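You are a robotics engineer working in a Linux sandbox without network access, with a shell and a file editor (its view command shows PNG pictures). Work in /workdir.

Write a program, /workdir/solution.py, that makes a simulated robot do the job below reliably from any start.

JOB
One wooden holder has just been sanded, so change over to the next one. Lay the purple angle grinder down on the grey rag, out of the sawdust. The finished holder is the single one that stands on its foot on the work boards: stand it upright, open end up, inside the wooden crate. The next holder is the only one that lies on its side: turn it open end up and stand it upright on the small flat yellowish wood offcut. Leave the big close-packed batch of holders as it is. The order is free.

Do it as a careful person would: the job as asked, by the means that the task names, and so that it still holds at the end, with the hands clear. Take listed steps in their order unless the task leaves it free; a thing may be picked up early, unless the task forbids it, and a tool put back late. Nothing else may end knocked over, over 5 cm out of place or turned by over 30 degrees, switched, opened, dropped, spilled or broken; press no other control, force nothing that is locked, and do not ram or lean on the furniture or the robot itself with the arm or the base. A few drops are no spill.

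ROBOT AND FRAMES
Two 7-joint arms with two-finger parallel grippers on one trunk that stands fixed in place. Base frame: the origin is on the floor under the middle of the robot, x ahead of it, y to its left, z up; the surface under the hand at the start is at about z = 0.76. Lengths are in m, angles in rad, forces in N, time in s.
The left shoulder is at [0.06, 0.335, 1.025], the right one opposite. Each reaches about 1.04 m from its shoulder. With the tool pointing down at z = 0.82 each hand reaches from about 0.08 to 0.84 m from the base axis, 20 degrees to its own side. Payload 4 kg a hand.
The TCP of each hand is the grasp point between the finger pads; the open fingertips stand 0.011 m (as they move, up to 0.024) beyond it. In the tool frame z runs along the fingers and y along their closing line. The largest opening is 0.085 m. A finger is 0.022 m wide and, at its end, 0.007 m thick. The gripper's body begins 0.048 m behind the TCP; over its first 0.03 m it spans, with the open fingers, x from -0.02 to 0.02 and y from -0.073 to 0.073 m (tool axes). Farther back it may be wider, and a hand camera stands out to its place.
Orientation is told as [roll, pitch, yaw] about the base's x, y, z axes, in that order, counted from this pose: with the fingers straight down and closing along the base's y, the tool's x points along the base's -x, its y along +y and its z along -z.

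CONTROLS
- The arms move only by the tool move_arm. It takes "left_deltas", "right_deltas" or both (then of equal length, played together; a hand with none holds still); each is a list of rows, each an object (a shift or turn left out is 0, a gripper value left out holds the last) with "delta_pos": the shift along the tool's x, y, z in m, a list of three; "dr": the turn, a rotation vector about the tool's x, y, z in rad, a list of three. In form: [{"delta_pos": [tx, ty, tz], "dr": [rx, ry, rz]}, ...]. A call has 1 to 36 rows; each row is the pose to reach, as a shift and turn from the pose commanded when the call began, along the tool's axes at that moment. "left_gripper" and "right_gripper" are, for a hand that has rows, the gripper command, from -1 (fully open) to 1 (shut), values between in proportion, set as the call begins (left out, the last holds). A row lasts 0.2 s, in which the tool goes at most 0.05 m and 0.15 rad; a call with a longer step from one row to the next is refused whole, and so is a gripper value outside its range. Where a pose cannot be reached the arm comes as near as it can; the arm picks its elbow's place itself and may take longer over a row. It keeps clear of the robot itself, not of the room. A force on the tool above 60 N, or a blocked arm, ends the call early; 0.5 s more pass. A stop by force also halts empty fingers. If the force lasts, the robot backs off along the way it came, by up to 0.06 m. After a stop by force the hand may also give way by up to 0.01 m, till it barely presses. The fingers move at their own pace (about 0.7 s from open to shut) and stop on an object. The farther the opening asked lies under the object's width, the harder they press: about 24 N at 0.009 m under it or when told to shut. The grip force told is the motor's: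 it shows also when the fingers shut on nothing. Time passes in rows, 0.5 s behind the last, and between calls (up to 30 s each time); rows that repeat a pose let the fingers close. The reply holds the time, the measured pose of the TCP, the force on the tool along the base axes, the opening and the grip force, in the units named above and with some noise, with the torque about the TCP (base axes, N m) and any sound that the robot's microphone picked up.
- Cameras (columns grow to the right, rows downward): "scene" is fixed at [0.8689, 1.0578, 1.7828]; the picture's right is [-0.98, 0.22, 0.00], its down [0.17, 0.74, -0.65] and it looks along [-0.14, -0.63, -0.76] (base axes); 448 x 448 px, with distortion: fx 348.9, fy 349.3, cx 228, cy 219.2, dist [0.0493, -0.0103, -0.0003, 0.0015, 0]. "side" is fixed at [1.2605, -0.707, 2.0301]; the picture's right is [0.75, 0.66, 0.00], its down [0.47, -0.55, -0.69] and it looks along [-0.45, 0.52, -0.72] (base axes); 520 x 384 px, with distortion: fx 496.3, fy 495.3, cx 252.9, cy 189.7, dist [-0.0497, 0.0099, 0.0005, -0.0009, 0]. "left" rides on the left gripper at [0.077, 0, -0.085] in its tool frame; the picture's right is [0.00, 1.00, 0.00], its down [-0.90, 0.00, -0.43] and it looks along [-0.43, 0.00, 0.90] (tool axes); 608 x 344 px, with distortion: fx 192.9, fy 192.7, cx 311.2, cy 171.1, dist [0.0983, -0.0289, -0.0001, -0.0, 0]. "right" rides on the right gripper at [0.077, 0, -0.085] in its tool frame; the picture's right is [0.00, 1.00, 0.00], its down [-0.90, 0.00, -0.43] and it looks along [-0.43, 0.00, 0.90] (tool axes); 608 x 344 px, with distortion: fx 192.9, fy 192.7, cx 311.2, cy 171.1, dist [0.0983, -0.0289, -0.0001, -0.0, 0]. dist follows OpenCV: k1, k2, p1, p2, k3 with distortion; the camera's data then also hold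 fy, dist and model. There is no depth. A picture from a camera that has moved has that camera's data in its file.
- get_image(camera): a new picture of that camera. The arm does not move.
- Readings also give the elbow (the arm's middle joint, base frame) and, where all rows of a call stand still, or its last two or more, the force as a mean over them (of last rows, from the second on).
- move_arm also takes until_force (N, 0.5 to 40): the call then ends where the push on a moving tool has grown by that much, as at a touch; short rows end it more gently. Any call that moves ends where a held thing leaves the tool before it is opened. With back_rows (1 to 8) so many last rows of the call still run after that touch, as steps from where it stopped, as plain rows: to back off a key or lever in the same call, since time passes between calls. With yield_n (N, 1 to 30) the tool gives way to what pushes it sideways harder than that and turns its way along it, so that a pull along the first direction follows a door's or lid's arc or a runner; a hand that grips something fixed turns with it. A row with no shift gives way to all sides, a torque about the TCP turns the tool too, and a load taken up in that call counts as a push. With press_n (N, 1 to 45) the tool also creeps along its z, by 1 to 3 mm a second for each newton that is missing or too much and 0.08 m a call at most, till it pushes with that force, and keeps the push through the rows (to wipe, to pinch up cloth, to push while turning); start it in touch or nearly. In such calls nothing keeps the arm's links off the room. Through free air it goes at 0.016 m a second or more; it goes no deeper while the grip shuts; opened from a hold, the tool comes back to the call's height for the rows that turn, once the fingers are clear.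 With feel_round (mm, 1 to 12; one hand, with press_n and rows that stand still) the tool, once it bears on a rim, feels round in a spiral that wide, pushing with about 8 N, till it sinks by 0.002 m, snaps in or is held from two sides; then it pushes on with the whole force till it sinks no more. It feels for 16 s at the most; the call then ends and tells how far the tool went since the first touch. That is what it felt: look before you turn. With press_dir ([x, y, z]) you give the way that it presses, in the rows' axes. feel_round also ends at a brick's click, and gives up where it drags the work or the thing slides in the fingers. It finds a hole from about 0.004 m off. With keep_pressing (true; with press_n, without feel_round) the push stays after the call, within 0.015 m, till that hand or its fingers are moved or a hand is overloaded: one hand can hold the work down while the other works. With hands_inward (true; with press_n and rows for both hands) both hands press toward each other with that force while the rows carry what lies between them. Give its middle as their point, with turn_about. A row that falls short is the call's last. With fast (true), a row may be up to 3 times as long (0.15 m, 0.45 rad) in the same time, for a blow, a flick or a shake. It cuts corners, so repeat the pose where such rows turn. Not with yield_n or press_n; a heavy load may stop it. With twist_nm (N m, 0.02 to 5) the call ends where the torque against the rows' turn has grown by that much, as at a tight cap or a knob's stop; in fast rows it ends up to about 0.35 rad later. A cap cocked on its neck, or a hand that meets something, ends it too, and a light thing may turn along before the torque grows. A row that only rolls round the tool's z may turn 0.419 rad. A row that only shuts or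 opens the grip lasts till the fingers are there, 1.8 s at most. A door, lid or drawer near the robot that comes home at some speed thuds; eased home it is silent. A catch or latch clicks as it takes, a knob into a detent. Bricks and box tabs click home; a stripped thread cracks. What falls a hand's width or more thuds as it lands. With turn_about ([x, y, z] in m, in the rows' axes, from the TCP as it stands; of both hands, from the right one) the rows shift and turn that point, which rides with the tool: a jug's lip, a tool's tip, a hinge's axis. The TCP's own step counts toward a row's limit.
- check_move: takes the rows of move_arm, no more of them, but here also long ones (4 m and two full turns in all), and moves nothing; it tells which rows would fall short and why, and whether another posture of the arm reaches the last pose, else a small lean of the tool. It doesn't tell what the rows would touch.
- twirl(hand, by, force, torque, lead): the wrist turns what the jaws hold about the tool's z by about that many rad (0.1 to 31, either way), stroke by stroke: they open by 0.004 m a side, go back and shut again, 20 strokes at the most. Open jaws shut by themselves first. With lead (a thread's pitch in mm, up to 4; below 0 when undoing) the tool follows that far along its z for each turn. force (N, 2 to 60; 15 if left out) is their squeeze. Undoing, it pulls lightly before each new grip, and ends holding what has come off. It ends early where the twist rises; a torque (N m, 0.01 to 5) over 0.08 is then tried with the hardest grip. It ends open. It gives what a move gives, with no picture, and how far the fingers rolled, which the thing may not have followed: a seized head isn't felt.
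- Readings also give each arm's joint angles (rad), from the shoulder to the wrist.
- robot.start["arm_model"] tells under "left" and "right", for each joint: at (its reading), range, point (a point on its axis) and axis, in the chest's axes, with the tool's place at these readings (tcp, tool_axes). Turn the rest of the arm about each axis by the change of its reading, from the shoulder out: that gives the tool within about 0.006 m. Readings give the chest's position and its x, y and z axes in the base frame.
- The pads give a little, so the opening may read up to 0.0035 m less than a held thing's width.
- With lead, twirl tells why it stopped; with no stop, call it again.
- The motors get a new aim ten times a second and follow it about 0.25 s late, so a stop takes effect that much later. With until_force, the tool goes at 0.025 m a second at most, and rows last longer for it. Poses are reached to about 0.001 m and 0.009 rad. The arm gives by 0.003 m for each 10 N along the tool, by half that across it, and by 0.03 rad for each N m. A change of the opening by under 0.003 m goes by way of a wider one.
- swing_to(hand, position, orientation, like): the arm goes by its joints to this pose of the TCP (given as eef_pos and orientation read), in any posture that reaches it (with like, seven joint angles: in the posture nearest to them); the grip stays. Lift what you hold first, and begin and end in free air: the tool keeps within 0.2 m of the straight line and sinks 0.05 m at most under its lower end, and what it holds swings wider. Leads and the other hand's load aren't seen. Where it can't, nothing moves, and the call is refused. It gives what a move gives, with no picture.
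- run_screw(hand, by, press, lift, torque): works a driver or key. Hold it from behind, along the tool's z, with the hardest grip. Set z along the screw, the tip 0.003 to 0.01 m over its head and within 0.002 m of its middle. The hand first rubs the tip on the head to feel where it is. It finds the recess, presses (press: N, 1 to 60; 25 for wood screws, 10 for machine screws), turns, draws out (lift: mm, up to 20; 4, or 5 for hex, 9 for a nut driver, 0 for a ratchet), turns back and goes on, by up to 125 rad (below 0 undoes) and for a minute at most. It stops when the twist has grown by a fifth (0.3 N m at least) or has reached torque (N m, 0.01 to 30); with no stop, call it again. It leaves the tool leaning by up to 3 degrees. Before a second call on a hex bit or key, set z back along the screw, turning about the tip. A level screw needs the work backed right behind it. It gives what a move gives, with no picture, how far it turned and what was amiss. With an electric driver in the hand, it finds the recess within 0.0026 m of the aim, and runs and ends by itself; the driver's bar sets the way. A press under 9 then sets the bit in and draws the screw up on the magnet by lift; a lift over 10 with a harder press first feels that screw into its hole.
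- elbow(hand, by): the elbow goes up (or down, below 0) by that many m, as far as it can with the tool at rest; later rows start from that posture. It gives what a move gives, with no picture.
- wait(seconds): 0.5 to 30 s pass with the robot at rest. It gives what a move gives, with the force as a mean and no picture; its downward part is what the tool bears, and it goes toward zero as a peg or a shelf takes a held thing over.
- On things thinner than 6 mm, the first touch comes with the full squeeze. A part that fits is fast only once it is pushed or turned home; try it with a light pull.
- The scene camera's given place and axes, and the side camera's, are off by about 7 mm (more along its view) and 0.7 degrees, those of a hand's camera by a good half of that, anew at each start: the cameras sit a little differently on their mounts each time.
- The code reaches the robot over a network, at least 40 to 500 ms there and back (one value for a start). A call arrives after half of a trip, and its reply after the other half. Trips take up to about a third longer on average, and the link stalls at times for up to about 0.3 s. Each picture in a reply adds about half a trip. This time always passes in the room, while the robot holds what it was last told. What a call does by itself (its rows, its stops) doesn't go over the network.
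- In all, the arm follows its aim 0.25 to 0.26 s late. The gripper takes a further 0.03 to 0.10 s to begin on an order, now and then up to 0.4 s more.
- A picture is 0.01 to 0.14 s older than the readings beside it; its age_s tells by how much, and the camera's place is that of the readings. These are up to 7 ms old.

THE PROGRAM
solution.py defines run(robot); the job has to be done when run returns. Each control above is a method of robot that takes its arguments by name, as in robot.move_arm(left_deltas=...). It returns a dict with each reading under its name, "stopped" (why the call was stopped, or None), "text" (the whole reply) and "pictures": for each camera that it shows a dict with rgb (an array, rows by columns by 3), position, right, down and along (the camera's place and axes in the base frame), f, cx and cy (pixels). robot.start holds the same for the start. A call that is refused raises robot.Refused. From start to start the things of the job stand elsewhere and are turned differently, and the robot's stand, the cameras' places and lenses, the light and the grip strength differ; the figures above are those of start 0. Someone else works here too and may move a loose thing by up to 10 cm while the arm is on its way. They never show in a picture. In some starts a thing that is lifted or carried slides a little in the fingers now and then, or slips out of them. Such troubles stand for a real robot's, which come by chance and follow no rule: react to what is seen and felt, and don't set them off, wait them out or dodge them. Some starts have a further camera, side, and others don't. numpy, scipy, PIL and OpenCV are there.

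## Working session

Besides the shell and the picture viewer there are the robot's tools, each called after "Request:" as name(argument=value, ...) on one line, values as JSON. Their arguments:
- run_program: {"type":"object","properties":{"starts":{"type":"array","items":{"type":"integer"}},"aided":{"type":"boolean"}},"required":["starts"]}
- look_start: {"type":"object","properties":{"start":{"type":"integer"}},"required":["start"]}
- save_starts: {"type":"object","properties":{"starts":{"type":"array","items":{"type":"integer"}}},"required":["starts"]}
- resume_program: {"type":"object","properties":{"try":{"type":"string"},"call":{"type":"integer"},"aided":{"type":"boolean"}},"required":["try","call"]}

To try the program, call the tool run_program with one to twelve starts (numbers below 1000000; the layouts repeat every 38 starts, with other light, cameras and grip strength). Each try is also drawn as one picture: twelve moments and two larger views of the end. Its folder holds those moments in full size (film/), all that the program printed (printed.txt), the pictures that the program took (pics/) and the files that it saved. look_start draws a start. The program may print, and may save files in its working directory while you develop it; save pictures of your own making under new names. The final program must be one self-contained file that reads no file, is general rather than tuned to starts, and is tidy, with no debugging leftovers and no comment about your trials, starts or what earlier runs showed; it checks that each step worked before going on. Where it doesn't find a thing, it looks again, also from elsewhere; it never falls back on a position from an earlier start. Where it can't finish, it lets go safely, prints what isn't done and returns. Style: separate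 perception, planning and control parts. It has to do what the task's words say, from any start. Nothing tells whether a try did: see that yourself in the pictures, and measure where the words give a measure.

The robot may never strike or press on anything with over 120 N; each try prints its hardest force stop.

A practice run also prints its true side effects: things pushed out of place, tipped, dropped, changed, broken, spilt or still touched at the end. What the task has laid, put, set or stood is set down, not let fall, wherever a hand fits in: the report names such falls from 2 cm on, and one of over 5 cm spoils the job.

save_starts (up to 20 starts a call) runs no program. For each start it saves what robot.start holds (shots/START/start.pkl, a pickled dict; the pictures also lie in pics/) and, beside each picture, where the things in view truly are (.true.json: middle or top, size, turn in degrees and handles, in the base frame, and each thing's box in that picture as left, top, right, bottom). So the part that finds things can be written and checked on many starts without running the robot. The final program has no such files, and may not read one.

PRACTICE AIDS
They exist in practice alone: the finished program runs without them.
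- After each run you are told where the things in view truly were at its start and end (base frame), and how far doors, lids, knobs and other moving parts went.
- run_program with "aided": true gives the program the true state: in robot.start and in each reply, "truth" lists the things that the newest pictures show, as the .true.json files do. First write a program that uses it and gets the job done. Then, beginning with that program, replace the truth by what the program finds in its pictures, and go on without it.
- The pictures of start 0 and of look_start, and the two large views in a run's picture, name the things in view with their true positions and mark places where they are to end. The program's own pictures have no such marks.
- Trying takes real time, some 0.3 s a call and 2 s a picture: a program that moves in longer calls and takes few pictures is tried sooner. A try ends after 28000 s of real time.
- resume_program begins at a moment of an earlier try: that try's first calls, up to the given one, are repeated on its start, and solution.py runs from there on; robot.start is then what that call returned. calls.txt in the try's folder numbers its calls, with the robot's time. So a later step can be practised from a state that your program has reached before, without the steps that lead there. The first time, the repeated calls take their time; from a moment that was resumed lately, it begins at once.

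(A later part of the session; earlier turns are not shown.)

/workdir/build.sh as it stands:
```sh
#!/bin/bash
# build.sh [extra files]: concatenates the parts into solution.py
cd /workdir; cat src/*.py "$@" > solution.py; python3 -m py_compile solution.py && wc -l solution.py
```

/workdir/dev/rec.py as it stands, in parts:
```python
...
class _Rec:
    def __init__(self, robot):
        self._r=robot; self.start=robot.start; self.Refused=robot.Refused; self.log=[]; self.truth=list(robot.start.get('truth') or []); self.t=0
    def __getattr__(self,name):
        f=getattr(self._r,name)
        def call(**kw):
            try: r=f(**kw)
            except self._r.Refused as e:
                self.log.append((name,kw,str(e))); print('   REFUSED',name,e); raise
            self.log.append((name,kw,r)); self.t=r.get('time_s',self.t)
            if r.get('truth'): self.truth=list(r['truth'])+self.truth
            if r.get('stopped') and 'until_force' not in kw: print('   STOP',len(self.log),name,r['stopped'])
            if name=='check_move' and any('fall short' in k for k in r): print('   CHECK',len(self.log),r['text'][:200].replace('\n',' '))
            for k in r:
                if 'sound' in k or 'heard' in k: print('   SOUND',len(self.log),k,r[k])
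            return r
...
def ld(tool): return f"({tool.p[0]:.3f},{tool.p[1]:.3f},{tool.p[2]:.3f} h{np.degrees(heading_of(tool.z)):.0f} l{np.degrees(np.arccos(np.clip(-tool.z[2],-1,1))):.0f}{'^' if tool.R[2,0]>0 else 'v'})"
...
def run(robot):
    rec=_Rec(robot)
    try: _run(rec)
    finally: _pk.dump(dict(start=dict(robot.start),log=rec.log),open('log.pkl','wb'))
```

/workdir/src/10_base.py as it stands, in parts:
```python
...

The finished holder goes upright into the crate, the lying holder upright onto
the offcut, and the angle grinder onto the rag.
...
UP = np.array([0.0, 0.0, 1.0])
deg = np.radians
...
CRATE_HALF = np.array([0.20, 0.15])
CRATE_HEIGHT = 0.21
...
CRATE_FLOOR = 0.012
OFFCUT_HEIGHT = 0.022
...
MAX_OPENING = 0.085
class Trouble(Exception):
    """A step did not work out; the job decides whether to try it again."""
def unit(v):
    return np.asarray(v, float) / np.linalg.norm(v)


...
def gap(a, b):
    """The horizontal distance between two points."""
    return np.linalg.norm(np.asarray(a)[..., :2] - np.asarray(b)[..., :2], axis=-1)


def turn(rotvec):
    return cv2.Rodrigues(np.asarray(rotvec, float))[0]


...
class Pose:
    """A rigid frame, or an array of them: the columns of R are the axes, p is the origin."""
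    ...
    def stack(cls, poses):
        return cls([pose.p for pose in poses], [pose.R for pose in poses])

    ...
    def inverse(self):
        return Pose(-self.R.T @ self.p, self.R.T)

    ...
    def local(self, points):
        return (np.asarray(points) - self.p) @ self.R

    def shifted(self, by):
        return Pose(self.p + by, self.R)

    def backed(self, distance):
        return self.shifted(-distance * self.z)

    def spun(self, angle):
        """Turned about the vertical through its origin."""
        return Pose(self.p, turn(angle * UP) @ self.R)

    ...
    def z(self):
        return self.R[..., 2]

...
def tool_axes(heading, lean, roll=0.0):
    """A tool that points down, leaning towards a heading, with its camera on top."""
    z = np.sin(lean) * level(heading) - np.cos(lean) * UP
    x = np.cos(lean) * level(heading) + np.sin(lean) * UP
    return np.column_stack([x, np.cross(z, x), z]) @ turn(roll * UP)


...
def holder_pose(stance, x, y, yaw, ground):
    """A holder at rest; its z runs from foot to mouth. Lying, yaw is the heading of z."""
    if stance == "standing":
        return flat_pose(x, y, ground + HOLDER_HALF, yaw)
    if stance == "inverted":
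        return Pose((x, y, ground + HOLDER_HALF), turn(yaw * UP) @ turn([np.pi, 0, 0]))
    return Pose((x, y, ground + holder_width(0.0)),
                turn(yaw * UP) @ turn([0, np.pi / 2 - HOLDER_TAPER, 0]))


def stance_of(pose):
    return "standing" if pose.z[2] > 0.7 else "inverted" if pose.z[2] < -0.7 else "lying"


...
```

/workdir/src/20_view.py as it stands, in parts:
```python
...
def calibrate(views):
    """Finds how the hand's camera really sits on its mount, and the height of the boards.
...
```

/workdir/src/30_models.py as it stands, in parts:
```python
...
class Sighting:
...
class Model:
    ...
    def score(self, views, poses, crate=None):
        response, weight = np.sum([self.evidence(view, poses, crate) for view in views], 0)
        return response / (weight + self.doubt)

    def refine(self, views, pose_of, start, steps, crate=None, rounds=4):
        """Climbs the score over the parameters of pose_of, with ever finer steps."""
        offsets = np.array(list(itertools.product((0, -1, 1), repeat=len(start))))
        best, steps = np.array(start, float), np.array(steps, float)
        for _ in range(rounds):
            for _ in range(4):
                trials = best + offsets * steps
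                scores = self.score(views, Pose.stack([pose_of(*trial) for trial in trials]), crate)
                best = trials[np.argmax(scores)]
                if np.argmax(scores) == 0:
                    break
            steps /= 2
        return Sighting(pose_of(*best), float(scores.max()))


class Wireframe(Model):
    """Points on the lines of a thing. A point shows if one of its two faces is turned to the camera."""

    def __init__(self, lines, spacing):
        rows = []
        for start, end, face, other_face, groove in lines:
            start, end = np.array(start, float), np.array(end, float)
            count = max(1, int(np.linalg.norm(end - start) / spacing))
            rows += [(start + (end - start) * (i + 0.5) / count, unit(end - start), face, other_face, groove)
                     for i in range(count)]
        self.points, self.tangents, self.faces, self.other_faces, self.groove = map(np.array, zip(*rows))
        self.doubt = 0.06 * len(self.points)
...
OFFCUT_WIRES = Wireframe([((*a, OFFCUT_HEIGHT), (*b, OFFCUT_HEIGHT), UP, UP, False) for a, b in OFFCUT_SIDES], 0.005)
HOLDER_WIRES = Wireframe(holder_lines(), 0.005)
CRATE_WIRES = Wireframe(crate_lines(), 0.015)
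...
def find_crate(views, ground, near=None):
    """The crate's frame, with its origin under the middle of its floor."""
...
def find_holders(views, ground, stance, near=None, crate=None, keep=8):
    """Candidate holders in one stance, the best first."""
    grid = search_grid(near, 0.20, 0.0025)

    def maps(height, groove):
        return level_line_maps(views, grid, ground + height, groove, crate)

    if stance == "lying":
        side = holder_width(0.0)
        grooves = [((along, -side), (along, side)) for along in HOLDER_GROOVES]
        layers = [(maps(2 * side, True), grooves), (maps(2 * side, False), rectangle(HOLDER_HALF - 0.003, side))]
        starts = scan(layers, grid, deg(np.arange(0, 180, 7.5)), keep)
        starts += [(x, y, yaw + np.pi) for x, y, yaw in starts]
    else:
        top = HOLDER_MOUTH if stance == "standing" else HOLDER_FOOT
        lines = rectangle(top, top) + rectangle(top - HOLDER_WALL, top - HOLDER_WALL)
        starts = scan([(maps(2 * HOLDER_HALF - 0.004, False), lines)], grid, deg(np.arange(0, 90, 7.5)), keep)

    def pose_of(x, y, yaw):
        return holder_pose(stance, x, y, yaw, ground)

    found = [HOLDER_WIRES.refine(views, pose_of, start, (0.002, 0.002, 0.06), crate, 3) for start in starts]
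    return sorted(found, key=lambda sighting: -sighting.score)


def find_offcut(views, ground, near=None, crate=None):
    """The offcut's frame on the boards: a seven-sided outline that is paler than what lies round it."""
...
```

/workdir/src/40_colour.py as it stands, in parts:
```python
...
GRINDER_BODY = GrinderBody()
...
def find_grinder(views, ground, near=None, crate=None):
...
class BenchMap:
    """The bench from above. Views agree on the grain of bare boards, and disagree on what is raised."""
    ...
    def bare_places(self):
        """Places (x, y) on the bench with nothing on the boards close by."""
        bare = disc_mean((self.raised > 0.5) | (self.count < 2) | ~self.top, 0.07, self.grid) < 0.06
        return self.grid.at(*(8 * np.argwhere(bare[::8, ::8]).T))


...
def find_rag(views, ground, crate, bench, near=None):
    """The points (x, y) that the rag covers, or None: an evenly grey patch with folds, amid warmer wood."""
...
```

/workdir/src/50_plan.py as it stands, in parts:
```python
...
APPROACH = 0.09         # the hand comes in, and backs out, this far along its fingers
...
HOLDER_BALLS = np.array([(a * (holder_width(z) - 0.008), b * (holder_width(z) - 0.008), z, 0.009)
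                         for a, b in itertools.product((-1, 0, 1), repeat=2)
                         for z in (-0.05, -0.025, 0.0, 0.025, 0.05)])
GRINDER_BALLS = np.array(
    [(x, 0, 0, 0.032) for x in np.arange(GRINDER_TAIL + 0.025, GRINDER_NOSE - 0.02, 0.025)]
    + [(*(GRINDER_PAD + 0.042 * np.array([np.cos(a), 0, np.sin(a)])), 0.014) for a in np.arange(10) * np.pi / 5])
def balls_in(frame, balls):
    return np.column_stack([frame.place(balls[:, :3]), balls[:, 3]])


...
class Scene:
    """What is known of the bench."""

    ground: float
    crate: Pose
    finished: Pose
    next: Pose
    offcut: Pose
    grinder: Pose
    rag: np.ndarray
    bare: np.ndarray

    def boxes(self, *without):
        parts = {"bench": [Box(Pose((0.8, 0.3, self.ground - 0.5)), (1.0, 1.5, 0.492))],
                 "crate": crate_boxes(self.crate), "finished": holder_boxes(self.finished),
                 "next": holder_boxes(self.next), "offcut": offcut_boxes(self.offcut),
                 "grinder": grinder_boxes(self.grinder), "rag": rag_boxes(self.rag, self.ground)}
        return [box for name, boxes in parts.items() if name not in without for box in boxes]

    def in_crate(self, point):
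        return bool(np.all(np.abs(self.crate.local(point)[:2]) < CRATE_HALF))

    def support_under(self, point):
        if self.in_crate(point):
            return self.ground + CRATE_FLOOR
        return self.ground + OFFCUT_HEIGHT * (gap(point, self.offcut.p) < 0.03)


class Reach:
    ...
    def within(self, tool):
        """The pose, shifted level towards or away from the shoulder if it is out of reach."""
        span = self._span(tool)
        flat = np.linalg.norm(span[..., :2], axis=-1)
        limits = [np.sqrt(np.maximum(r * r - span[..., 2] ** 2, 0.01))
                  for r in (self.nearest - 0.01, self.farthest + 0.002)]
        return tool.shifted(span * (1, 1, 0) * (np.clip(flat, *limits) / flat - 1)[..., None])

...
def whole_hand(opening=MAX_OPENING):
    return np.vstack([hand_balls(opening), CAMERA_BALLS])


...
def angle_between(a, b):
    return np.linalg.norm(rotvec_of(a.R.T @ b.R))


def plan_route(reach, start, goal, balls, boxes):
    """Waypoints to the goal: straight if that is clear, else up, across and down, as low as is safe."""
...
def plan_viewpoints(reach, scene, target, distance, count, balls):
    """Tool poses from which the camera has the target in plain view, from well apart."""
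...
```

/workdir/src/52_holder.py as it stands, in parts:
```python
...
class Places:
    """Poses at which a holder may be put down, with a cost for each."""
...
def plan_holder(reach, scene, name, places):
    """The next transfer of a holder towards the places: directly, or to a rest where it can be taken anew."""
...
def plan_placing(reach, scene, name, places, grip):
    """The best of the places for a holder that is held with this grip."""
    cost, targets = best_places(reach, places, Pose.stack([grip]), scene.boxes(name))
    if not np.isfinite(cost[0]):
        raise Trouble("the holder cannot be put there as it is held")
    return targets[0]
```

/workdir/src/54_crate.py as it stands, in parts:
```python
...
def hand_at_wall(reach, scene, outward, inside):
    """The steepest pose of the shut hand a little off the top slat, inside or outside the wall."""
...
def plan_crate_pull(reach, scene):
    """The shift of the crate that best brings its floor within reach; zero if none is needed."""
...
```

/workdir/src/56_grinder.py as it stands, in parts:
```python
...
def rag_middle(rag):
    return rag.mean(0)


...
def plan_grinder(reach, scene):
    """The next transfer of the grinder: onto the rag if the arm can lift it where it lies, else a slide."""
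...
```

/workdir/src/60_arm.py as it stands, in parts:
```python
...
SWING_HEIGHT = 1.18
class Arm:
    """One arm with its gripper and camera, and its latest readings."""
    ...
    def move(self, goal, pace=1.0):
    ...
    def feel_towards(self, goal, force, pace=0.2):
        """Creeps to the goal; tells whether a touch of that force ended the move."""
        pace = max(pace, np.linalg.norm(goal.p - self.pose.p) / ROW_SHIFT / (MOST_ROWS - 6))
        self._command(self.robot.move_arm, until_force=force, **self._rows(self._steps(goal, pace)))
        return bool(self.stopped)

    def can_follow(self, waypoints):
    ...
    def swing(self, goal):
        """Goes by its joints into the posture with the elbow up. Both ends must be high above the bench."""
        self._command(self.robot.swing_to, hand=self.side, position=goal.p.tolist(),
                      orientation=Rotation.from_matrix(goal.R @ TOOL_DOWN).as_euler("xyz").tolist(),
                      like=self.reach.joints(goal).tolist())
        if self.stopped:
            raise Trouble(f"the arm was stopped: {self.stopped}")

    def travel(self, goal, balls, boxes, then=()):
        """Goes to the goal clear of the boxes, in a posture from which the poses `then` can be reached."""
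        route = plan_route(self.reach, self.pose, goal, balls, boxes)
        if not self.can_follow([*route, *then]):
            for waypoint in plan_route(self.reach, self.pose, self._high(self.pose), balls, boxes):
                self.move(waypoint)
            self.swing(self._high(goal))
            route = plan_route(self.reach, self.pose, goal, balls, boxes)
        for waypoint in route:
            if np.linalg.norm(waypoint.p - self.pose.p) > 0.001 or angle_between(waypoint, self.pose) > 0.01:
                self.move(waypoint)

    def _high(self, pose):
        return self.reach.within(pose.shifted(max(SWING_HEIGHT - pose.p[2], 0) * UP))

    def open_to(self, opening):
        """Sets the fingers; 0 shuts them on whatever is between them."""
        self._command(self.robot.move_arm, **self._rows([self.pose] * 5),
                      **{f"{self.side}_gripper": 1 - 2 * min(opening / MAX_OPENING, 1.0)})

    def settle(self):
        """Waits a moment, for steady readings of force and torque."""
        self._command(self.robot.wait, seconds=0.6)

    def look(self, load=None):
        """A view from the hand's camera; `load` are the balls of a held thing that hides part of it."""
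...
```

```bash
cd /workdir; python3 - <<'E'
s=open('src/30_models.py').read()
s=s.replace('''        return Sighting(pose_of(*best), float(scores.max()))
''','''        return Sighting(pose_of(*best), float(scores.max()))

    def search(self, views, pose_of, start, steps, counts, crate=None):
        """Tries so many steps to either side of the start, and refines the best."""
        trials = start + np.array(list(itertools.product(*(range(-n, n + 1) for n in counts)))) * steps
        scores = np.concatenate([self.score(views, Pose.stack([pose_of(*trial) for trial in part]), crate)
                                 for part in np.array_split(trials, 1 + len(trials) // 400)])
        return self.refine(views, pose_of, trials[np.argmax(scores)], np.divide(steps, 2), crate, 3)

    def track(self, views, pose, crate=None):
        """The thing, if it still rests within a few millimetres and degrees of this pose."""
        return self.search(views, lambda x, y, spin: pose.spun(spin).shifted((x, y, 0)),
                           np.zeros(3), (0.002, 0.002, 0.02 if self is CRATE_WIRES else 0.06), (4, 4, 2), crate)
''')
s+='''

def find_held_holder(view, tool, holder):
    """The holder between the pads, along which it may have slid and turned from the expected pose."""
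    in_tool = tool.inverse() @ holder

    def pose_of(x, z, pivot):
        return tool @ Pose((x, 0, z), turn([0, pivot, 0])) @ in_tool

    return HOLDER_WIRES.search([view], pose_of, np.zeros(3), (0.002, 0.002, 0.06), (4, 4, 3))
'''
open('src/30_models.py','w').write(s)
s=open('src/60_arm.py').read()
s=s.replace('''    def travel(self, goal, balls, boxes, then=()):
        """Goes to the goal clear of the boxes, in a posture from which the poses `then` can be reached."""
        route = plan_route(self.reach, self.pose, goal, balls, boxes)
        if not self.can_follow([*route, *then]):
            for waypoint in plan_route(self.reach, self.pose, self._high(self.pose), balls, boxes):
                self.move(waypoint)
            self.swing(self._high(goal))
            route = plan_route(self.reach, self.pose, goal, balls, boxes)
        for waypoint in route:
            if np.linalg.norm(waypoint.p - self.pose.p) > 0.001 or angle_between(waypoint, self.pose) > 0.01:
                self.move(waypoint)

    def _high(self, pose):
        return self.reach.within(pose.shifted(max(SWING_HEIGHT - pose.p[2], 0) * UP))
''','''    def travel(self, goal, balls, boxes, then=(), pace=1.0):
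        """Goes to the goal clear of the boxes, in a posture from which the poses `then` can be reached."""
        route = plan_route(self.reach, self.pose, goal, balls, boxes)
        if not self.can_follow([*route, *then]):
            self.follow(plan_route(self.reach, self.pose, self.high(self.pose), balls, boxes), pace)
            self.swing(self.high(goal))
            route = plan_route(self.reach, self.pose, goal, balls, boxes)
        self.follow(route, pace)

    def follow(self, waypoints, pace=1.0):
        for waypoint in waypoints:
            if np.linalg.norm(waypoint.p - self.pose.p) > 0.001 or angle_between(waypoint, self.pose) > 0.012:
                self.move(waypoint, pace)

    def high(self, pose):
        return self.reach.within(pose.shifted(max(SWING_HEIGHT - pose.p[2], 0) * UP))
''')
open('src/60_arm.py','w').write(s)
E
cat > src/70_job.py <<'E'


# =============================================================================
# The job
# =============================================================================

# Tool places (x, y, z, heading, lean, roll) from which the left hand's camera covers the bench.
SURVEY = [(0.42, 0.50, 1.14, -40, 20, 0), (0.40, 0.65, 1.12, 40, 20, 0), (0.55, 0.85, 1.12, 20, 35, 0),
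          (0.72, 0.65, 1.20, 10, 50, 0), (0.72, 0.35, 1.20, 35, 45, 0), (0.82, 0.22, 1.12, -10, 50, 0),
          (0.70, -0.02, 1.10, -5, 40, -30), (0.52, 0.18, 1.12, -50, 25, 0)]
SECOND_SURVEY = [(0.45, 0.30, 1.15, 0, 20, 0), (0.70, 0.10, 1.15, -30, 40, 0), (0.90, 0.35, 1.15, 0, 60, 0),
                 (0.85, 0.70, 1.18, 25, 60, 0), (0.62, 0.75, 1.15, 60, 35, 0), (0.48, 0.55, 1.15, 10, 20, 0)]
PARKED = {"left": (0.45, 0.50, 1.20, 0, 30, 0), "right": (0.42, -0.42, 1.20, 0, 30, 0)}

LEAST_SCORE = {"crate": 0.25, "offcut": 0.35, "finished": 0.30, "next": 0.30, "grinder": 0.25}
HOVER = 0.030       # a thing is held this high over its place for a last look
ATTEMPTS = 6


def tool_pose(x, y, z, heading, lean, roll):
    return Pose((x, y, z), tool_axes(deg(heading), deg(lean), deg(roll)))


class Lookout:
    """Keeps the scene up to date, by taking the left hand's camera to where it is needed."""

    def __init__(self, arm):
        self.arm = arm
        self.scene = None
        self.bench = None

    def _tour(self, places, load=None):
        views = []
        for place in places:
            tool = tool_pose(*place)
            if self.scene is None:
                self.arm.travel(tool, whole_hand(), [])
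            else:
                self.arm.travel(tool, hand_with(self.arm.width, load), self.scene.boxes())
            views.append(self.arm.look(load))
        return views

    def survey(self):
        views = []
        for places in (SURVEY, SECOND_SURVEY):
            views += self._tour(places)
            try:
                return self._first_scene(views)
            except Trouble as trouble:
                missing = trouble
        raise missing

    def _first_scene(self, views):
        self.arm.mount, ground = calibrate(views)
        crate = self._sure("crate", find_crate(views, ground))
        self.bench = BenchMap(views, ground, crate)
        rag = find_rag(views, ground, crate, self.bench)
        if rag is None:
            raise Trouble("the rag is not seen")
        holders = [self._sure(name, next((sighting for sighting in find_holders(views, ground, stance, crate=crate)
                                          if not inside(crate, sighting.pose.p)), None))
                   for name, stance in (("finished", "standing"), ("next", "lying"))]
        self.scene = Scene(ground, crate, *holders, self._sure("offcut", find_offcut(views, ground, crate=crate)),
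                           self._sure("grinder", find_grinder(views, ground, crate=crate)), rag,
                           self.bench.bare_places())

    @staticmethod
    def _sure(name, sighting):
        if sighting is None or sighting.score < LEAST_SCORE[name]:
            raise Trouble(f"the {NAMES[name]} is not seen")
        return sighting.pose

    def close_views(self, target, distance, count, load=None):
        balls = hand_with(self.arm.width, load)
        views = []
        for tool in plan_viewpoints(self.arm.reach, self.scene, target, distance, count, balls):
            self.arm.travel(tool, balls, self.scene.boxes())
            views.append(self.arm.look(load))
        return views

    def _find(self, name, views, near):
        scene = self.scene
        if name == "crate":
            return find_crate(views, scene.ground, near)
        if name == "offcut":
            return find_offcut(views, scene.ground, near, scene.crate)
        if name == "grinder":
            return find_grinder(views, scene.ground, near, scene.crate)
        other = scene.next if name == "finished" else scene.finished
        found = []
        for ground in (scene.ground, scene.ground + CRATE_FLOOR, scene.ground + OFFCUT_HEIGHT):
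            if ground == scene.ground or near is None or ground == scene.support_under(near):
                found += [sighting for stance in ("standing", "lying", "inverted")
                          for sighting in find_holders(views, ground, stance, near, scene.crate, 4)
                          if scene.support_under(sighting.pose.p) == ground and gap(sighting.pose.p, other.p) > 0.05]
        return max(found, key=lambda sighting: sighting.score, default=None)

    def locate(self, name, load=None):
        """Looks for a thing where it was last, then all over the bench."""
        last = getattr(self.scene, name).p
        distance = 0.50 if name == "crate" else 0.32
        views = self.close_views(last, distance, 3, load)
        try:
            pose = self._sure(name, self._find(name, views, last))
        except Trouble:
            pose = self._sure(name, self._find(name, views + self._tour(SECOND_SURVEY, load), None))
        setattr(self.scene, name, pose)

    def confirm(self, name, view):
        """Whether this view shows a thing where it was, to a few millimetres; notes where exactly."""
        model = {"crate": CRATE_WIRES, "offcut": OFFCUT_WIRES, "grinder": GRINDER_BODY}.get(name, HOLDER_WIRES)
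        sighting = model.track([view], getattr(self.scene, name), None if name == "crate" else self.scene.crate)
        if sighting.score < LEAST_SCORE[name]:
            return False
        setattr(self.scene, name, sighting.pose)
        return True

    def locate_rag(self):
        scene = self.scene
        middle = np.r_[rag_middle(scene.rag), scene.ground]
        rag = find_rag(self.close_views(middle, 0.36, 3), scene.ground, scene.crate, self.bench, middle)
        if rag is None:
            views = self._tour(SURVEY)
            self.bench = BenchMap(views, scene.ground, scene.crate)
            rag = find_rag(views, scene.ground, scene.crate, self.bench)
        if rag is None:
            raise Trouble("the rag is not seen")
        scene.rag = rag


def hand_with(opening, load):
    return whole_hand(opening) if load is None else np.vstack([whole_hand(opening), load])


def inside(crate, point):
    return bool(np.all(np.abs(crate.local(point)[:2]) < CRATE_HALF))


NAMES = {"crate": "crate", "offcut": "offcut", "finished": "finished holder", "next": "next holder",
         "grinder": "grinder"}


class Job:
    """The steps of the change-over, each tried again until the pictures show it done."""

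    def __init__(self, robot):
        self.arm, self.idle_arm = Arm(robot, "left"), Arm(robot, "right")
        self.lookout = Lookout(self.arm)
        self.held = None            # the name of the thing in the hand
        self.in_hand = None         # its pose in the tool's frame
        self.crate_drawn = np.zeros(3)

    @property
    def scene(self):
        return self.lookout.scene

    # ---- the hand and what it holds

    def load(self):
        if self.held is None:
            return None
        return balls_in(self.in_hand, GRINDER_BALLS if self.held == "grinder" else HOLDER_BALLS)

    def travel(self, goal, then=(), pace=1.0):
        self.arm.travel(goal, hand_with(self.arm.width, self.load()), self.scene.boxes(self.held), then, pace)

    def tool_for(self, target):
        return target @ self.in_hand.inverse()

    def check_hold(self):
        if self.arm.width < 0.045:
            name, self.held = self.held, None
            raise Trouble(f"the {NAMES[name]} has slipped out of the fingers")
        setattr(self.scene, self.held, self.arm.pose @ self.in_hand)

    def reach_for(self, name, pick):
        """Brings the open fingers round a thing, after a last look at it."""
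        arm = self.arm
        if arm.width < MAX_OPENING - 0.003:
            arm.open_to(MAX_OPENING)
        grip = getattr(self.scene, name).inverse() @ pick
        self.travel(arm.reach.within(pick.backed(APPROACH)), then=[pick])
        if not self.lookout.confirm(name, arm.look()):
            raise Trouble(f"the {NAMES[name]} is no longer where it was")
        pick = getattr(self.scene, name) @ grip
        arm.move(pick.backed(0.06), 0.5)
        if arm.feel_towards(pick, 4.0):
            raise Trouble(f"the fingers touched something on the way to the {NAMES[name]}")

    def grasp(self, name):
        self.arm.open_to(0.0)
        if not 0.050 < self.arm.width < 0.079:
            raise Trouble(f"the fingers missed the {NAMES[name]}")
        self.held, self.in_hand = name, self.arm.pose.inverse() @ getattr(self.scene, name)

    def release(self):
        arm = self.arm
        self.check_hold()
        arm.open_to(MAX_OPENING)
        self.held = None
        arm.move(arm.reach.within(arm.pose.backed(APPROACH)), 0.4)

    # ---- holders

    def look_at_held_holder(self):
        self.check_hold()
        arm = self.arm
        sighting = find_held_holder(arm.look(), arm.pose, arm.pose @ self.in_hand)
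        if sighting.score > 0.2:
            self.in_hand = arm.pose.inverse() @ sighting.pose

    def take_holder(self, name, pick):
        self.reach_for(name, pick)
        self.grasp(name)
        self.in_hand = squared(self.in_hand)
        self.arm.move(self.arm.reach.within(self.arm.pose.shifted(HOVER * UP)), 0.4)
        self.look_at_held_holder()

    def put_holder(self, places_of, support):
        """Sets the held holder down at the best of the places, which depend on where the support is."""
        arm, name = self.arm, self.held

        def best_target():
            return plan_placing(arm.reach, self.scene, name, places_of(), self.in_hand.inverse())

        target = best_target()
        if support is not None:
            height = CRATE_HEIGHT + 0.02 if support == "crate" else 0.08
            self.travel(arm.reach.within(self.tool_for(target.shifted(height * UP)).backed(0.03)),
                        then=[self.tool_for(target)])
            self.look_at_held_holder()
            if not self.lookout.confirm(support, arm.look(self.load())):
                self.lookout.locate(support, self.load())
            target = best_target()
        self.travel(arm.reach.within(self.tool_for(target.shifted(HOVER * UP))), then=[self.tool_for(target)], pace=0.6)
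        self.look_at_held_holder()
        arm.move(self.tool_for(target.shifted(0.015 * UP)), 0.4)
        if not arm.feel_towards(self.tool_for(target.shifted(-0.012 * UP)), 2.5, 0.08):
            raise Trouble("the holder met no support")
        self.release()

    def bring_holder(self, name, places_of, support):
        """One transfer of a holder towards its place; tells whether it was the last."""
        arm = self.arm
        transfer = plan_holder(arm.reach, self.scene, name, places_of(arm.reach, self.scene))
        self.take_holder(name, transfer.pick)
        if transfer.final:
            self.put_holder(lambda: places_of(arm.reach, self.scene), support)
        else:
            self.put_holder(lambda: Places(Pose.stack([transfer.target]), np.zeros(1)), None)

    def crate_finished_holder(self):
        if not self.finished_is_crated():
            shift = plan_crate_pull(self.arm.reach, self.scene)
            if shift.any():
                self.shift_crate(shift)
            self.bring_holder("finished", crate_places, "crate")
            self.lookout.locate("finished")

    def finished_is_crated(self):
        return stance_of(self.scene.finished) == "standing" and self.scene.in_crate(self.scene.finished.p)

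    def stand_next_holder(self):
        self.bring_holder("next", offcut_places, "offcut")
        self.lookout.locate("next")

    def next_is_on_offcut(self):
        return stance_of(self.scene.next) == "standing" and gap(self.scene.next.p, self.scene.offcut.p) < 0.015

    # ---- crate

    def shift_crate(self, shift):
        """Slides the crate with the shut fingers: drawn by its near wall, or pushed by it."""
        arm, scene = self.arm, self.scene
        self.lookout.locate("crate")
        before = scene.crate
        pulling = shift @ (arm.reach.shoulder - scene.crate.p) > 0
        tool = hand_at_wall(arm.reach, scene, shift if pulling else -shift, pulling)
        way = unit(shift)
        arm.open_to(0.0)
        self.travel(tool.shifted(0.06 * UP), then=[tool, tool.shifted(shift)])
        if not self.lookout.confirm("crate", arm.look()) or arm.feel_towards(tool, 4.0):
            raise Trouble("the crate is no longer where it was")
        if not arm.feel_towards(tool.shifted(0.035 * way), 3.0, 0.1):
            raise Trouble("the fingers missed the crate's wall")
        arm.move(arm.pose.shifted(shift + 0.008 * pulling * way), 0.2)
        scene.crate = before.shifted(shift)
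        arm.follow([arm.pose.shifted(-0.015 * way), arm.pose.shifted(0.08 * UP - 0.015 * way)], 0.5)
        arm.open_to(MAX_OPENING)
        self.lookout.locate("crate")
        self.crate_drawn += scene.crate.p - before.p
        if scene.in_crate(scene.finished.p + scene.crate.p - before.p):
            scene.finished = scene.crate @ before.inverse() @ scene.finished

    def restore_crate(self):
        self.shift_crate(-self.crate_drawn)

    def crate_is_back(self):
        return np.linalg.norm(self.crate_drawn) < 0.02

    # ---- grinder

    def lay_grinder_on_rag(self):
        arm, scene = self.arm, self.scene
        self.lookout.locate_rag()
        transfer = plan_grinder(arm.reach, scene)
        self.reach_for("grinder", transfer.pick)
        self.grasp("grinder")
        if transfer.final:
            self.carry_grinder(transfer.target)
        else:
            arm.move(arm.pose.shifted((transfer.target.p - scene.grinder.p) * (1, 1, 0) + 0.004 * UP), 0.3)
        self.release()
        self.lookout.locate("grinder")

    def carry_grinder(self, target):
        arm = self.arm
        arm.move(arm.pose.shifted(GRINDER_CARRY_HEIGHT * UP), 0.3)
        self.check_hold()
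        tool = self.tool_for(target)
        arm.move(tool.shifted(GRINDER_CARRY_HEIGHT * UP), 0.5)
        self.check_hold()
        for _ in range(6):
            arm.feel_towards(tool.shifted(-0.006 * UP), 6.0, 0.12)
            arm.settle()
            if arm.force[2] > -3.0:
                return
        raise Trouble("the grinder met no support")

    def grinder_is_on_rag(self):
        return gap(self.scene.grinder.place((GRINDER_BALANCE / 2, 0, 0)), rag_middle(self.scene.rag)) < 0.05

    # ---- the whole

    def let_go_safely(self):
        arm = self.arm
        if self.held is not None and arm.width > 0.045:
            arm.feel_towards(arm.pose.shifted((self.scene.ground - arm.pose.p[2]) * UP), 4.0)
        self.held = None
        arm.open_to(MAX_OPENING)
        arm.move(arm.reach.within(arm.pose.backed(0.06)), 0.4)

    def run(self):
        for arm in (self.arm, self.idle_arm):
            arm.follow([arm.high(arm.pose)])
        self.idle_arm.swing(tool_pose(*PARKED["right"]))
        self.arm.swing(tool_pose(*SURVEY[0]))
        self.lookout.survey()
        steps = [("finished", self.crate_finished_holder, self.finished_is_crated),
                 ("crate", self.restore_crate, self.crate_is_back),
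                 ("next", self.stand_next_holder, self.next_is_on_offcut),
                 ("grinder", self.lay_grinder_on_rag, self.grinder_is_on_rag)]
        for name, step, done in steps:
            for _ in range(ATTEMPTS):
                if done():
                    break
                try:
                    step()
                except Trouble as trouble:
                    print(f"Trouble: {trouble}")
                    self.let_go_safely()
                    self.lookout.locate(name)
        self.travel(tool_pose(*PARKED["left"]))


def squared(in_hand):
    """A holder's pose in the tool's frame once the pads have squared and centred it."""
    across = np.argmax(np.abs(in_hand.R[1, :2]))
    normal = in_hand.R[:, across] * np.sign(in_hand.R[1, across])
    axis = np.cross(normal, (0, 1, 0))
    R = turn(axis * np.arcsin(np.linalg.norm(axis)) / max(np.linalg.norm(axis), 1e-9)) @ in_hand.R
    p = R @ in_hand.R.T @ in_hand.p
    return Pose(p * (1, 0, 1), R)


def run(robot):
    Job(robot).run()
E
cat >> dev/rec.py <<'E'
def _trace():
    import time
    def err(name,pose,rec):
        key={'finished':'rough wooden holder','next':'rough wooden holder','offcut':'wood offcut','grinder':'angle grinder','crate':'crate'}[name]
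        T=[t for t in rec.last if t['name']==key]
        if not T: return ''
        c=lambda t:np.array(t.get('centre',t.get('top')))
        t=min(T,key=lambda t:np.linalg.norm(c(t)-pose.p))
        return f" err{np.round((pose.p-c(t))*1000).astype(int).tolist()} tilt {np.degrees(np.arccos(np.clip(pose.z[2],-1,1))):.0f}/{t.get('tilt')}"
    def wrapm(cls,m,fmt):
        f=getattr(cls,m)
        def g(self,*a,**k):
            r=f(self,*a,**k); print(f'{len(_R[0].log):4d}',m,fmt(self,r,*a,**k)); return r
        setattr(cls,m,g)
    def wrapf(n,fmt):
        f=globals()[n]
        def g(*a,**k):
            r=f(*a,**k); s=fmt(r,*a,**k)
            if s is not None: print(f'{len(_R[0].log):4d}',n,s)
            return r
        globals()[n]=g
    sure=Lookout._sure
    def _sure(name,s):
        print(f'{len(_R[0].log):4d} see',name,None if s is None else f'{s.score:.2f} {s.pose.p.round(3)}'+err(name,s.pose,_R[0])); return sure(name,s)
    Lookout._sure=staticmethod(_sure)
    wrapm(Model,'track',lambda self,r,v,p,c=None:f"{r.score:.2f} d{np.round((r.pose.p-p.p)*1000).astype(int).tolist()}"+err({id(CRATE_WIRES):'crate',id(OFFCUT_WIRES):'offcut',id(GRINDER_BODY):'grinder'}.get(id(self),'next'),r.pose,_R[0]))
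    wrapf('find_held_holder',lambda r,v,t,h:f"{r.score:.2f} d{np.round((r.pose.p-h.p)*1000).astype(int).tolist()} {np.degrees(angle_between(r.pose,h)):.0f}deg"+err('next',r.pose,_R[0]))
    wrapf('plan_holder',lambda r,*a:f'{ld(r.pick)} -> {r.target.p.round(3)} {r.final}')
    wrapf('plan_grinder',lambda r,*a:f'{ld(r.pick)} -> {r.target.p.round(3)} {r.final}')
    wrapf('plan_crate_pull',lambda r,*a:r.round(3) if r.any() else None)
    wrapf('find_rag',lambda r,*a:None if r is None else f'{r.mean(0).round(3)} area {len(r)*16e-6:.3f}')
    wrapm(Arm,'feel_towards',lambda self,r,g,*a:f'{r} left {np.linalg.norm(g.p-self.pose.p)*1000:.0f}mm {ld(self.pose)}')
    wrapm(Job,'grasp',lambda self,r,n:f'{self.arm.width}')
    wrapm(Arm,'swing',lambda self,r,g:ld(g))
_R=[None]; _trace()
E
python3 - <<'E'
s=open('/workdir/dev/rec.py').read()
s=s.replace("    rec=_Rec(robot)\n","    rec=_Rec(robot); _R[0]=rec\n").replace("self.t=0\n","self.t=0; self.last=[]\n",1)
s=s.replace("self.truth=list(r['truth'])+self.truth","self.truth=list(r['truth'])+self.truth; self.last=list(r['truth'])")
open('/workdir/dev/rec.py','w').write(s)
E
./build.sh dev/rec.py
```

```text
1923 solution.py
```

Request:
run_program(starts=[1], aided=true)

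```text
start 1: the program ran to its end; ended at 578 s after 290 calls; force stops 0; side effects: none; picture: runs/010_start1/film.png
truly, at the start (base frame, m): angle grinder middle [0.764, -0.038, 0.816], turned -4.0 degrees; grey rag middle [0.6, 0.189, 0.795]; rough wooden holder middle [0.98, 0.189, 0.841], turned 22.0 degrees; crate top [0.972, 0.514, 0.794], turned 173.0 degrees; rough wooden holder middle [0.635, 0.82, 0.814], turned -160.0 degrees; wood offcut middle [0.453, 0.491, 0.793], turned -57.0 degrees; sanded wooden holder middle [0.381, -0.44, 0.819], turned -89.0 degrees; sanded wooden holder middle [0.453, -0.454, 0.819], turned 91.0 degrees; sanded wooden holder middle [0.384, -0.526, 0.819], turned 0.0 degrees; sanded wooden holder middle [0.453, -0.374, 0.819], turned 179.0 degrees; sanded wooden holder middle [0.456, -0.535, 0.819], turned 0.0 degrees; sanded wooden holder middle [0.529, -0.461, 0.819], turned -180.0 degrees; sanded wooden holder middle [0.388, -0.607, 0.819], turned -90.0 degrees; sanded wooden holder middle [0.533, -0.537, 0.819], turned -90.0 degrees; sanded wooden holder middle [0.461, -0.613, 0.819], turned -91.0 degrees; sanded wooden holder middle [0.605, -0.452, 0.819], turned -90.0 degrees
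truly, at the end (base frame, m): angle grinder middle [0.602, 0.156, 0.816], turned -2.0 degrees; grey rag middle [0.602, 0.189, 0.792]; rough wooden holder middle [0.978, 0.518, 0.853], turned 12.0 degrees; crate top [0.967, 0.513, 0.794], turned 173.0 degrees; rough wooden holder middle [0.453, 0.49, 0.863], turned -147.0 degrees; wood offcut middle [0.453, 0.491, 0.793], turned -57.0 degrees; sanded wooden holder middle [0.381, -0.44, 0.819], turned -89.0 degrees; sanded wooden holder middle [0.453, -0.454, 0.819], turned 91.0 degrees; sanded wooden holder middle [0.453, -0.374, 0.819], turned 179.0 degrees; sanded wooden holder middle [0.384, -0.526, 0.819], turned 0.0 degrees; sanded wooden holder middle [0.529, -0.461, 0.819], turned -180.0 degrees; sanded wooden holder middle [0.456, -0.535, 0.819], turned 0.0 degrees; sanded wooden holder middle [0.533, -0.537, 0.819], turned -90.0 degrees; sanded wooden holder middle [0.605, -0.452, 0.819], turned -90.0 degrees; sanded wooden holder middle [0.388, -0.607, 0.819], turned -90.0 degrees; sanded wooden holder middle [0.461, -0.613, 0.819], turned -91.0 degrees
truly, parts that move: sanding pad turns from 0 (shut) to 360 (open) degrees: -0 at the start, -236 to -0 on the way, -236 at the end; grinder switch slides from 0 (shut) to 12 (open) mm: -0 at the start, -0 to -0 on the way, -0 at the end; speed dial turns from 0 (shut) to 180 (open) degrees: 90 at the start, 90 to 90 on the way, 90 at the end; spindle lock button slides from 0 (shut) to 4 (open) mm: -0 at the start, -0 to -0 on the way, -0 at the end
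last pose)
   REFUSED swing_to it found no way there; nothing moved
Trouble: the robot refused: it found no way there; nothing moved
 130 feel_towards True left 68mm (0.425,0.299,0.851 h81 l60^)
 145 see next 0.12 [0.322 0.353 0.815] err[-100, 72, -26] tilt 87/0
 169 see next 0.55 [0.423 0.281 0.842] err[1, 0, 1] tilt 0/0
 169 plan_holder (0.423,0.281,0.872 h0 l0v) -> [0.453 0.488 0.864] True
 173 track 0.49 d[-1, -1, 0] err[0, -1, 1] tilt 0/0
 175 feel_towards False left 1mm (0.422,0.279,0.874 h35 l0^)
 176 grasp 0.0688
 178 find_held_holder 0.47 d[-1, 0, 0] 0deg err[0, -1, 0] tilt 0/1
 182 find_held_holder 0.42 d[1, 1, 1] 0deg err[1, 1, 3] tilt 0/1
 183 track 0.71 d[1, 1, 0] err[1, -3, -10] tilt 0/0
 186 find_held_holder 0.45 d[0, 0, -1] 0deg err[1, -1, 1] tilt 0/0
 188 feel_towards True left 12mm (0.454,0.489,0.895 h123 l0v)
 203 see next 0.57 [0.454 0.49  0.864] err[1, 0, 1] tilt 0/0
   CHECK 208 left hand would fall short: row 8, 9, 10, 11, 12 (row 8: joint 7 at its end (1 is at the shoulder); short by 0.026 m and 0.122 rad; another posture of the arm reaches the last pose)
 210 swing (0.403,0.076,1.180 h22 l60^)
 216 find_rag [0.605 0.159] area 0.038
 216 plan_grinder (0.733,-0.036,0.815 h-6 l15^) -> [ 0.549 -0.013  0.815] False
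   CHECK 217 left hand would fall short: row 8, 9, 10, 11, 12, 13, 14, 15, 16 (row 8: joint 7 at its end (1 is at the shoulder); short by 0.013 m and 0.035 rad; another posture of the arm reaches the last pose)
 219 swing (0.623,0.021,1.180 h-6 l15^)
 222 track 0.74 d[1, -2, 0] err[4, -3, -1] tilt 10/97
 224 feel_towards False left 2mm (0.732,-0.040,0.817 h-4 l15^)
 225 grasp 0.0631
 239 see grinder 0.62 [ 0.553 -0.016  0.818] err[7, -3, 2] tilt 20/97
 250 find_rag [0.606 0.159] area 0.038
 250 plan_grinder (0.583,-0.018,0.818 h-5 l15^) -> [0.591 0.16  0.817] True
 254 track 0.51 d[-15, -1, 0] err[-8, -3, 2] tilt 20/97
 256 feel_towards False left 1mm (0.568,-0.017,0.819 h-2 l15^)
 257 grasp 0.0647
 260 feel_towards True left 16mm (0.622,0.158,0.828 h-4 l15^)
 262 feel_towards True left 16mm (0.621,0.158,0.828 h-4 l15^)
 264 feel_towards True left 15mm (0.622,0.158,0.828 h-2 l15^)
 266 feel_towards True left 15mm (0.622,0.158,0.828 h-2 l15^)
 268 feel_towards True left 16mm (0.621,0.159,0.828 h-4 l15^)
 270 feel_towards True left 16mm (0.621,0.159,0.828 h-3 l15^)
Trouble: the grinder met no support
 272 feel_towards True left 45mm (0.621,0.159,0.828 h-4 l15^)
 287 see grinder 0.70 [0.61  0.154 0.816] err[8, -2, 0] tilt 10/97
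```

```bash
cd /workdir; head -42 runs/010_start1/printed.txt | cut -c1-240
```

```text
   3 swing (0.420,-0.420,1.200 h0 l30^)
   4 swing (0.420,0.500,1.140 h-40 l20^)
  32 see crate 0.53 [0.971 0.512 0.783] err[-1, -2, -11] tilt 0/None
  32 find_rag [0.607 0.158] area 0.037
  32 see finished 0.50 [0.981 0.189 0.842] err[1, 0, 1] tilt 0/0
  32 see next 0.52 [0.636 0.82  0.815] err[0, 1, 1] tilt 87/87
  32 see offcut 0.75 [0.453 0.488 0.783] err[0, -3, -10] tilt 0/0
  32 see grinder 0.70 [ 0.768 -0.04   0.815] err[3, -2, -1] tilt 10/97
  32 plan_holder (0.972,0.186,0.880 h18 l50^) -> [0.976 0.552 0.854] True
  35 track 0.08 d[5, -8, 0] err[60, -46, 1] tilt 0/0
Trouble: the finished holder is no longer where it was
  48 see finished 0.55 [0.905 0.242 0.842] err[1, -1, 1] tilt 0/0
  48 plan_holder (0.905,0.241,0.884 h25 l45^) -> [0.971 0.512 0.854] True
  51 track 0.45 d[0, -1, 0] err[1, -1, 1] tilt 0/0
  53 feel_towards False left 1mm (0.905,0.241,0.883 h25 l45^)
  54 grasp 0.0731
  56 find_held_holder 0.30 d[3, 1, -3] 0deg err[1, 1, -1] tilt 0/0
  61 find_held_holder 0.42 d[-2, 0, 2] 2deg err[-2, 0, 1] tilt 2/1
  62 track 0.48 d[-1, 1, 0] err[-2, -1, -11] tilt 0/None
  67 find_held_holder 0.40 d[-4, -1, 2] 6deg err[-6, -1, 3] tilt 5/2
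  69 feel_towards True left 17mm (0.967,0.514,0.901 h11 l52^)
  79 see finished 0.63 [0.979 0.517 0.854] err[1, -1, 1] tilt 0/0
  79 plan_holder (0.645,0.796,0.824 h110 l33^) -> [0.52  0.756 0.815] False
  84 track 0.47 d[1, 1, 0] err[1, 2, 1] tilt 87/87
  86 feel_towards False left 1mm (0.646,0.798,0.825 h109 l33^)
  87 grasp 0.063
  89 find_held_holder 0.30 d[0, 0, -2] 3deg err[0, 0, 0] tilt 91/87
  93 find_held_holder 0.29 d[0, 0, 2] 5deg err[1, 1, 1] tilt 82/84
  95 feel_towards True left 11mm (0.502,0.738,0.826 h45 l31^)
 108 see next 0.55 [0.521 0.755 0.815] err[2, 0, 1] tilt 87/87
 108 plan_holder (0.521,0.755,0.815 h-134 l7v) -> [0.453 0.488 0.864] True
 112 track 0.47 d[0, 0, 0] err[2, 0, 1] tilt 87/87
 114 feel_towards False left 1mm (0.522,0.755,0.816 h-134 l7v)
 115 grasp 0.0696
 117 find_held_holder 0.33 d[-3, -3, -3] 1deg err[-3, -2, -1] tilt 88/87
 120 find_held_holder 0.43 d[0, 0, 1] 0deg err[1, 0, -1] tilt 1/1
 121 track 0.00 d[-8, -8, 0] err[-8, -11, -10] tilt 0/0
   CHECK 127 left hand would fall short: row 8, 9, 10, 11, 12 (row 8: joint 6, 7 at its end (1 is at the shoulder); short by 0.025 m and 0.14 rad; another posture of the arm reaches the last pose)
   REFUSED swing_to it found no way there; nothing moved
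Trouble: the robot refused: it found no way there; nothing moved
 130 feel_towards True left 68mm (0.425,0.299,0.851 h81 l60^)
 145 see next 0.12 [0.322 0.353 0.815] err[-100, 72, -26] tilt 87/0
```

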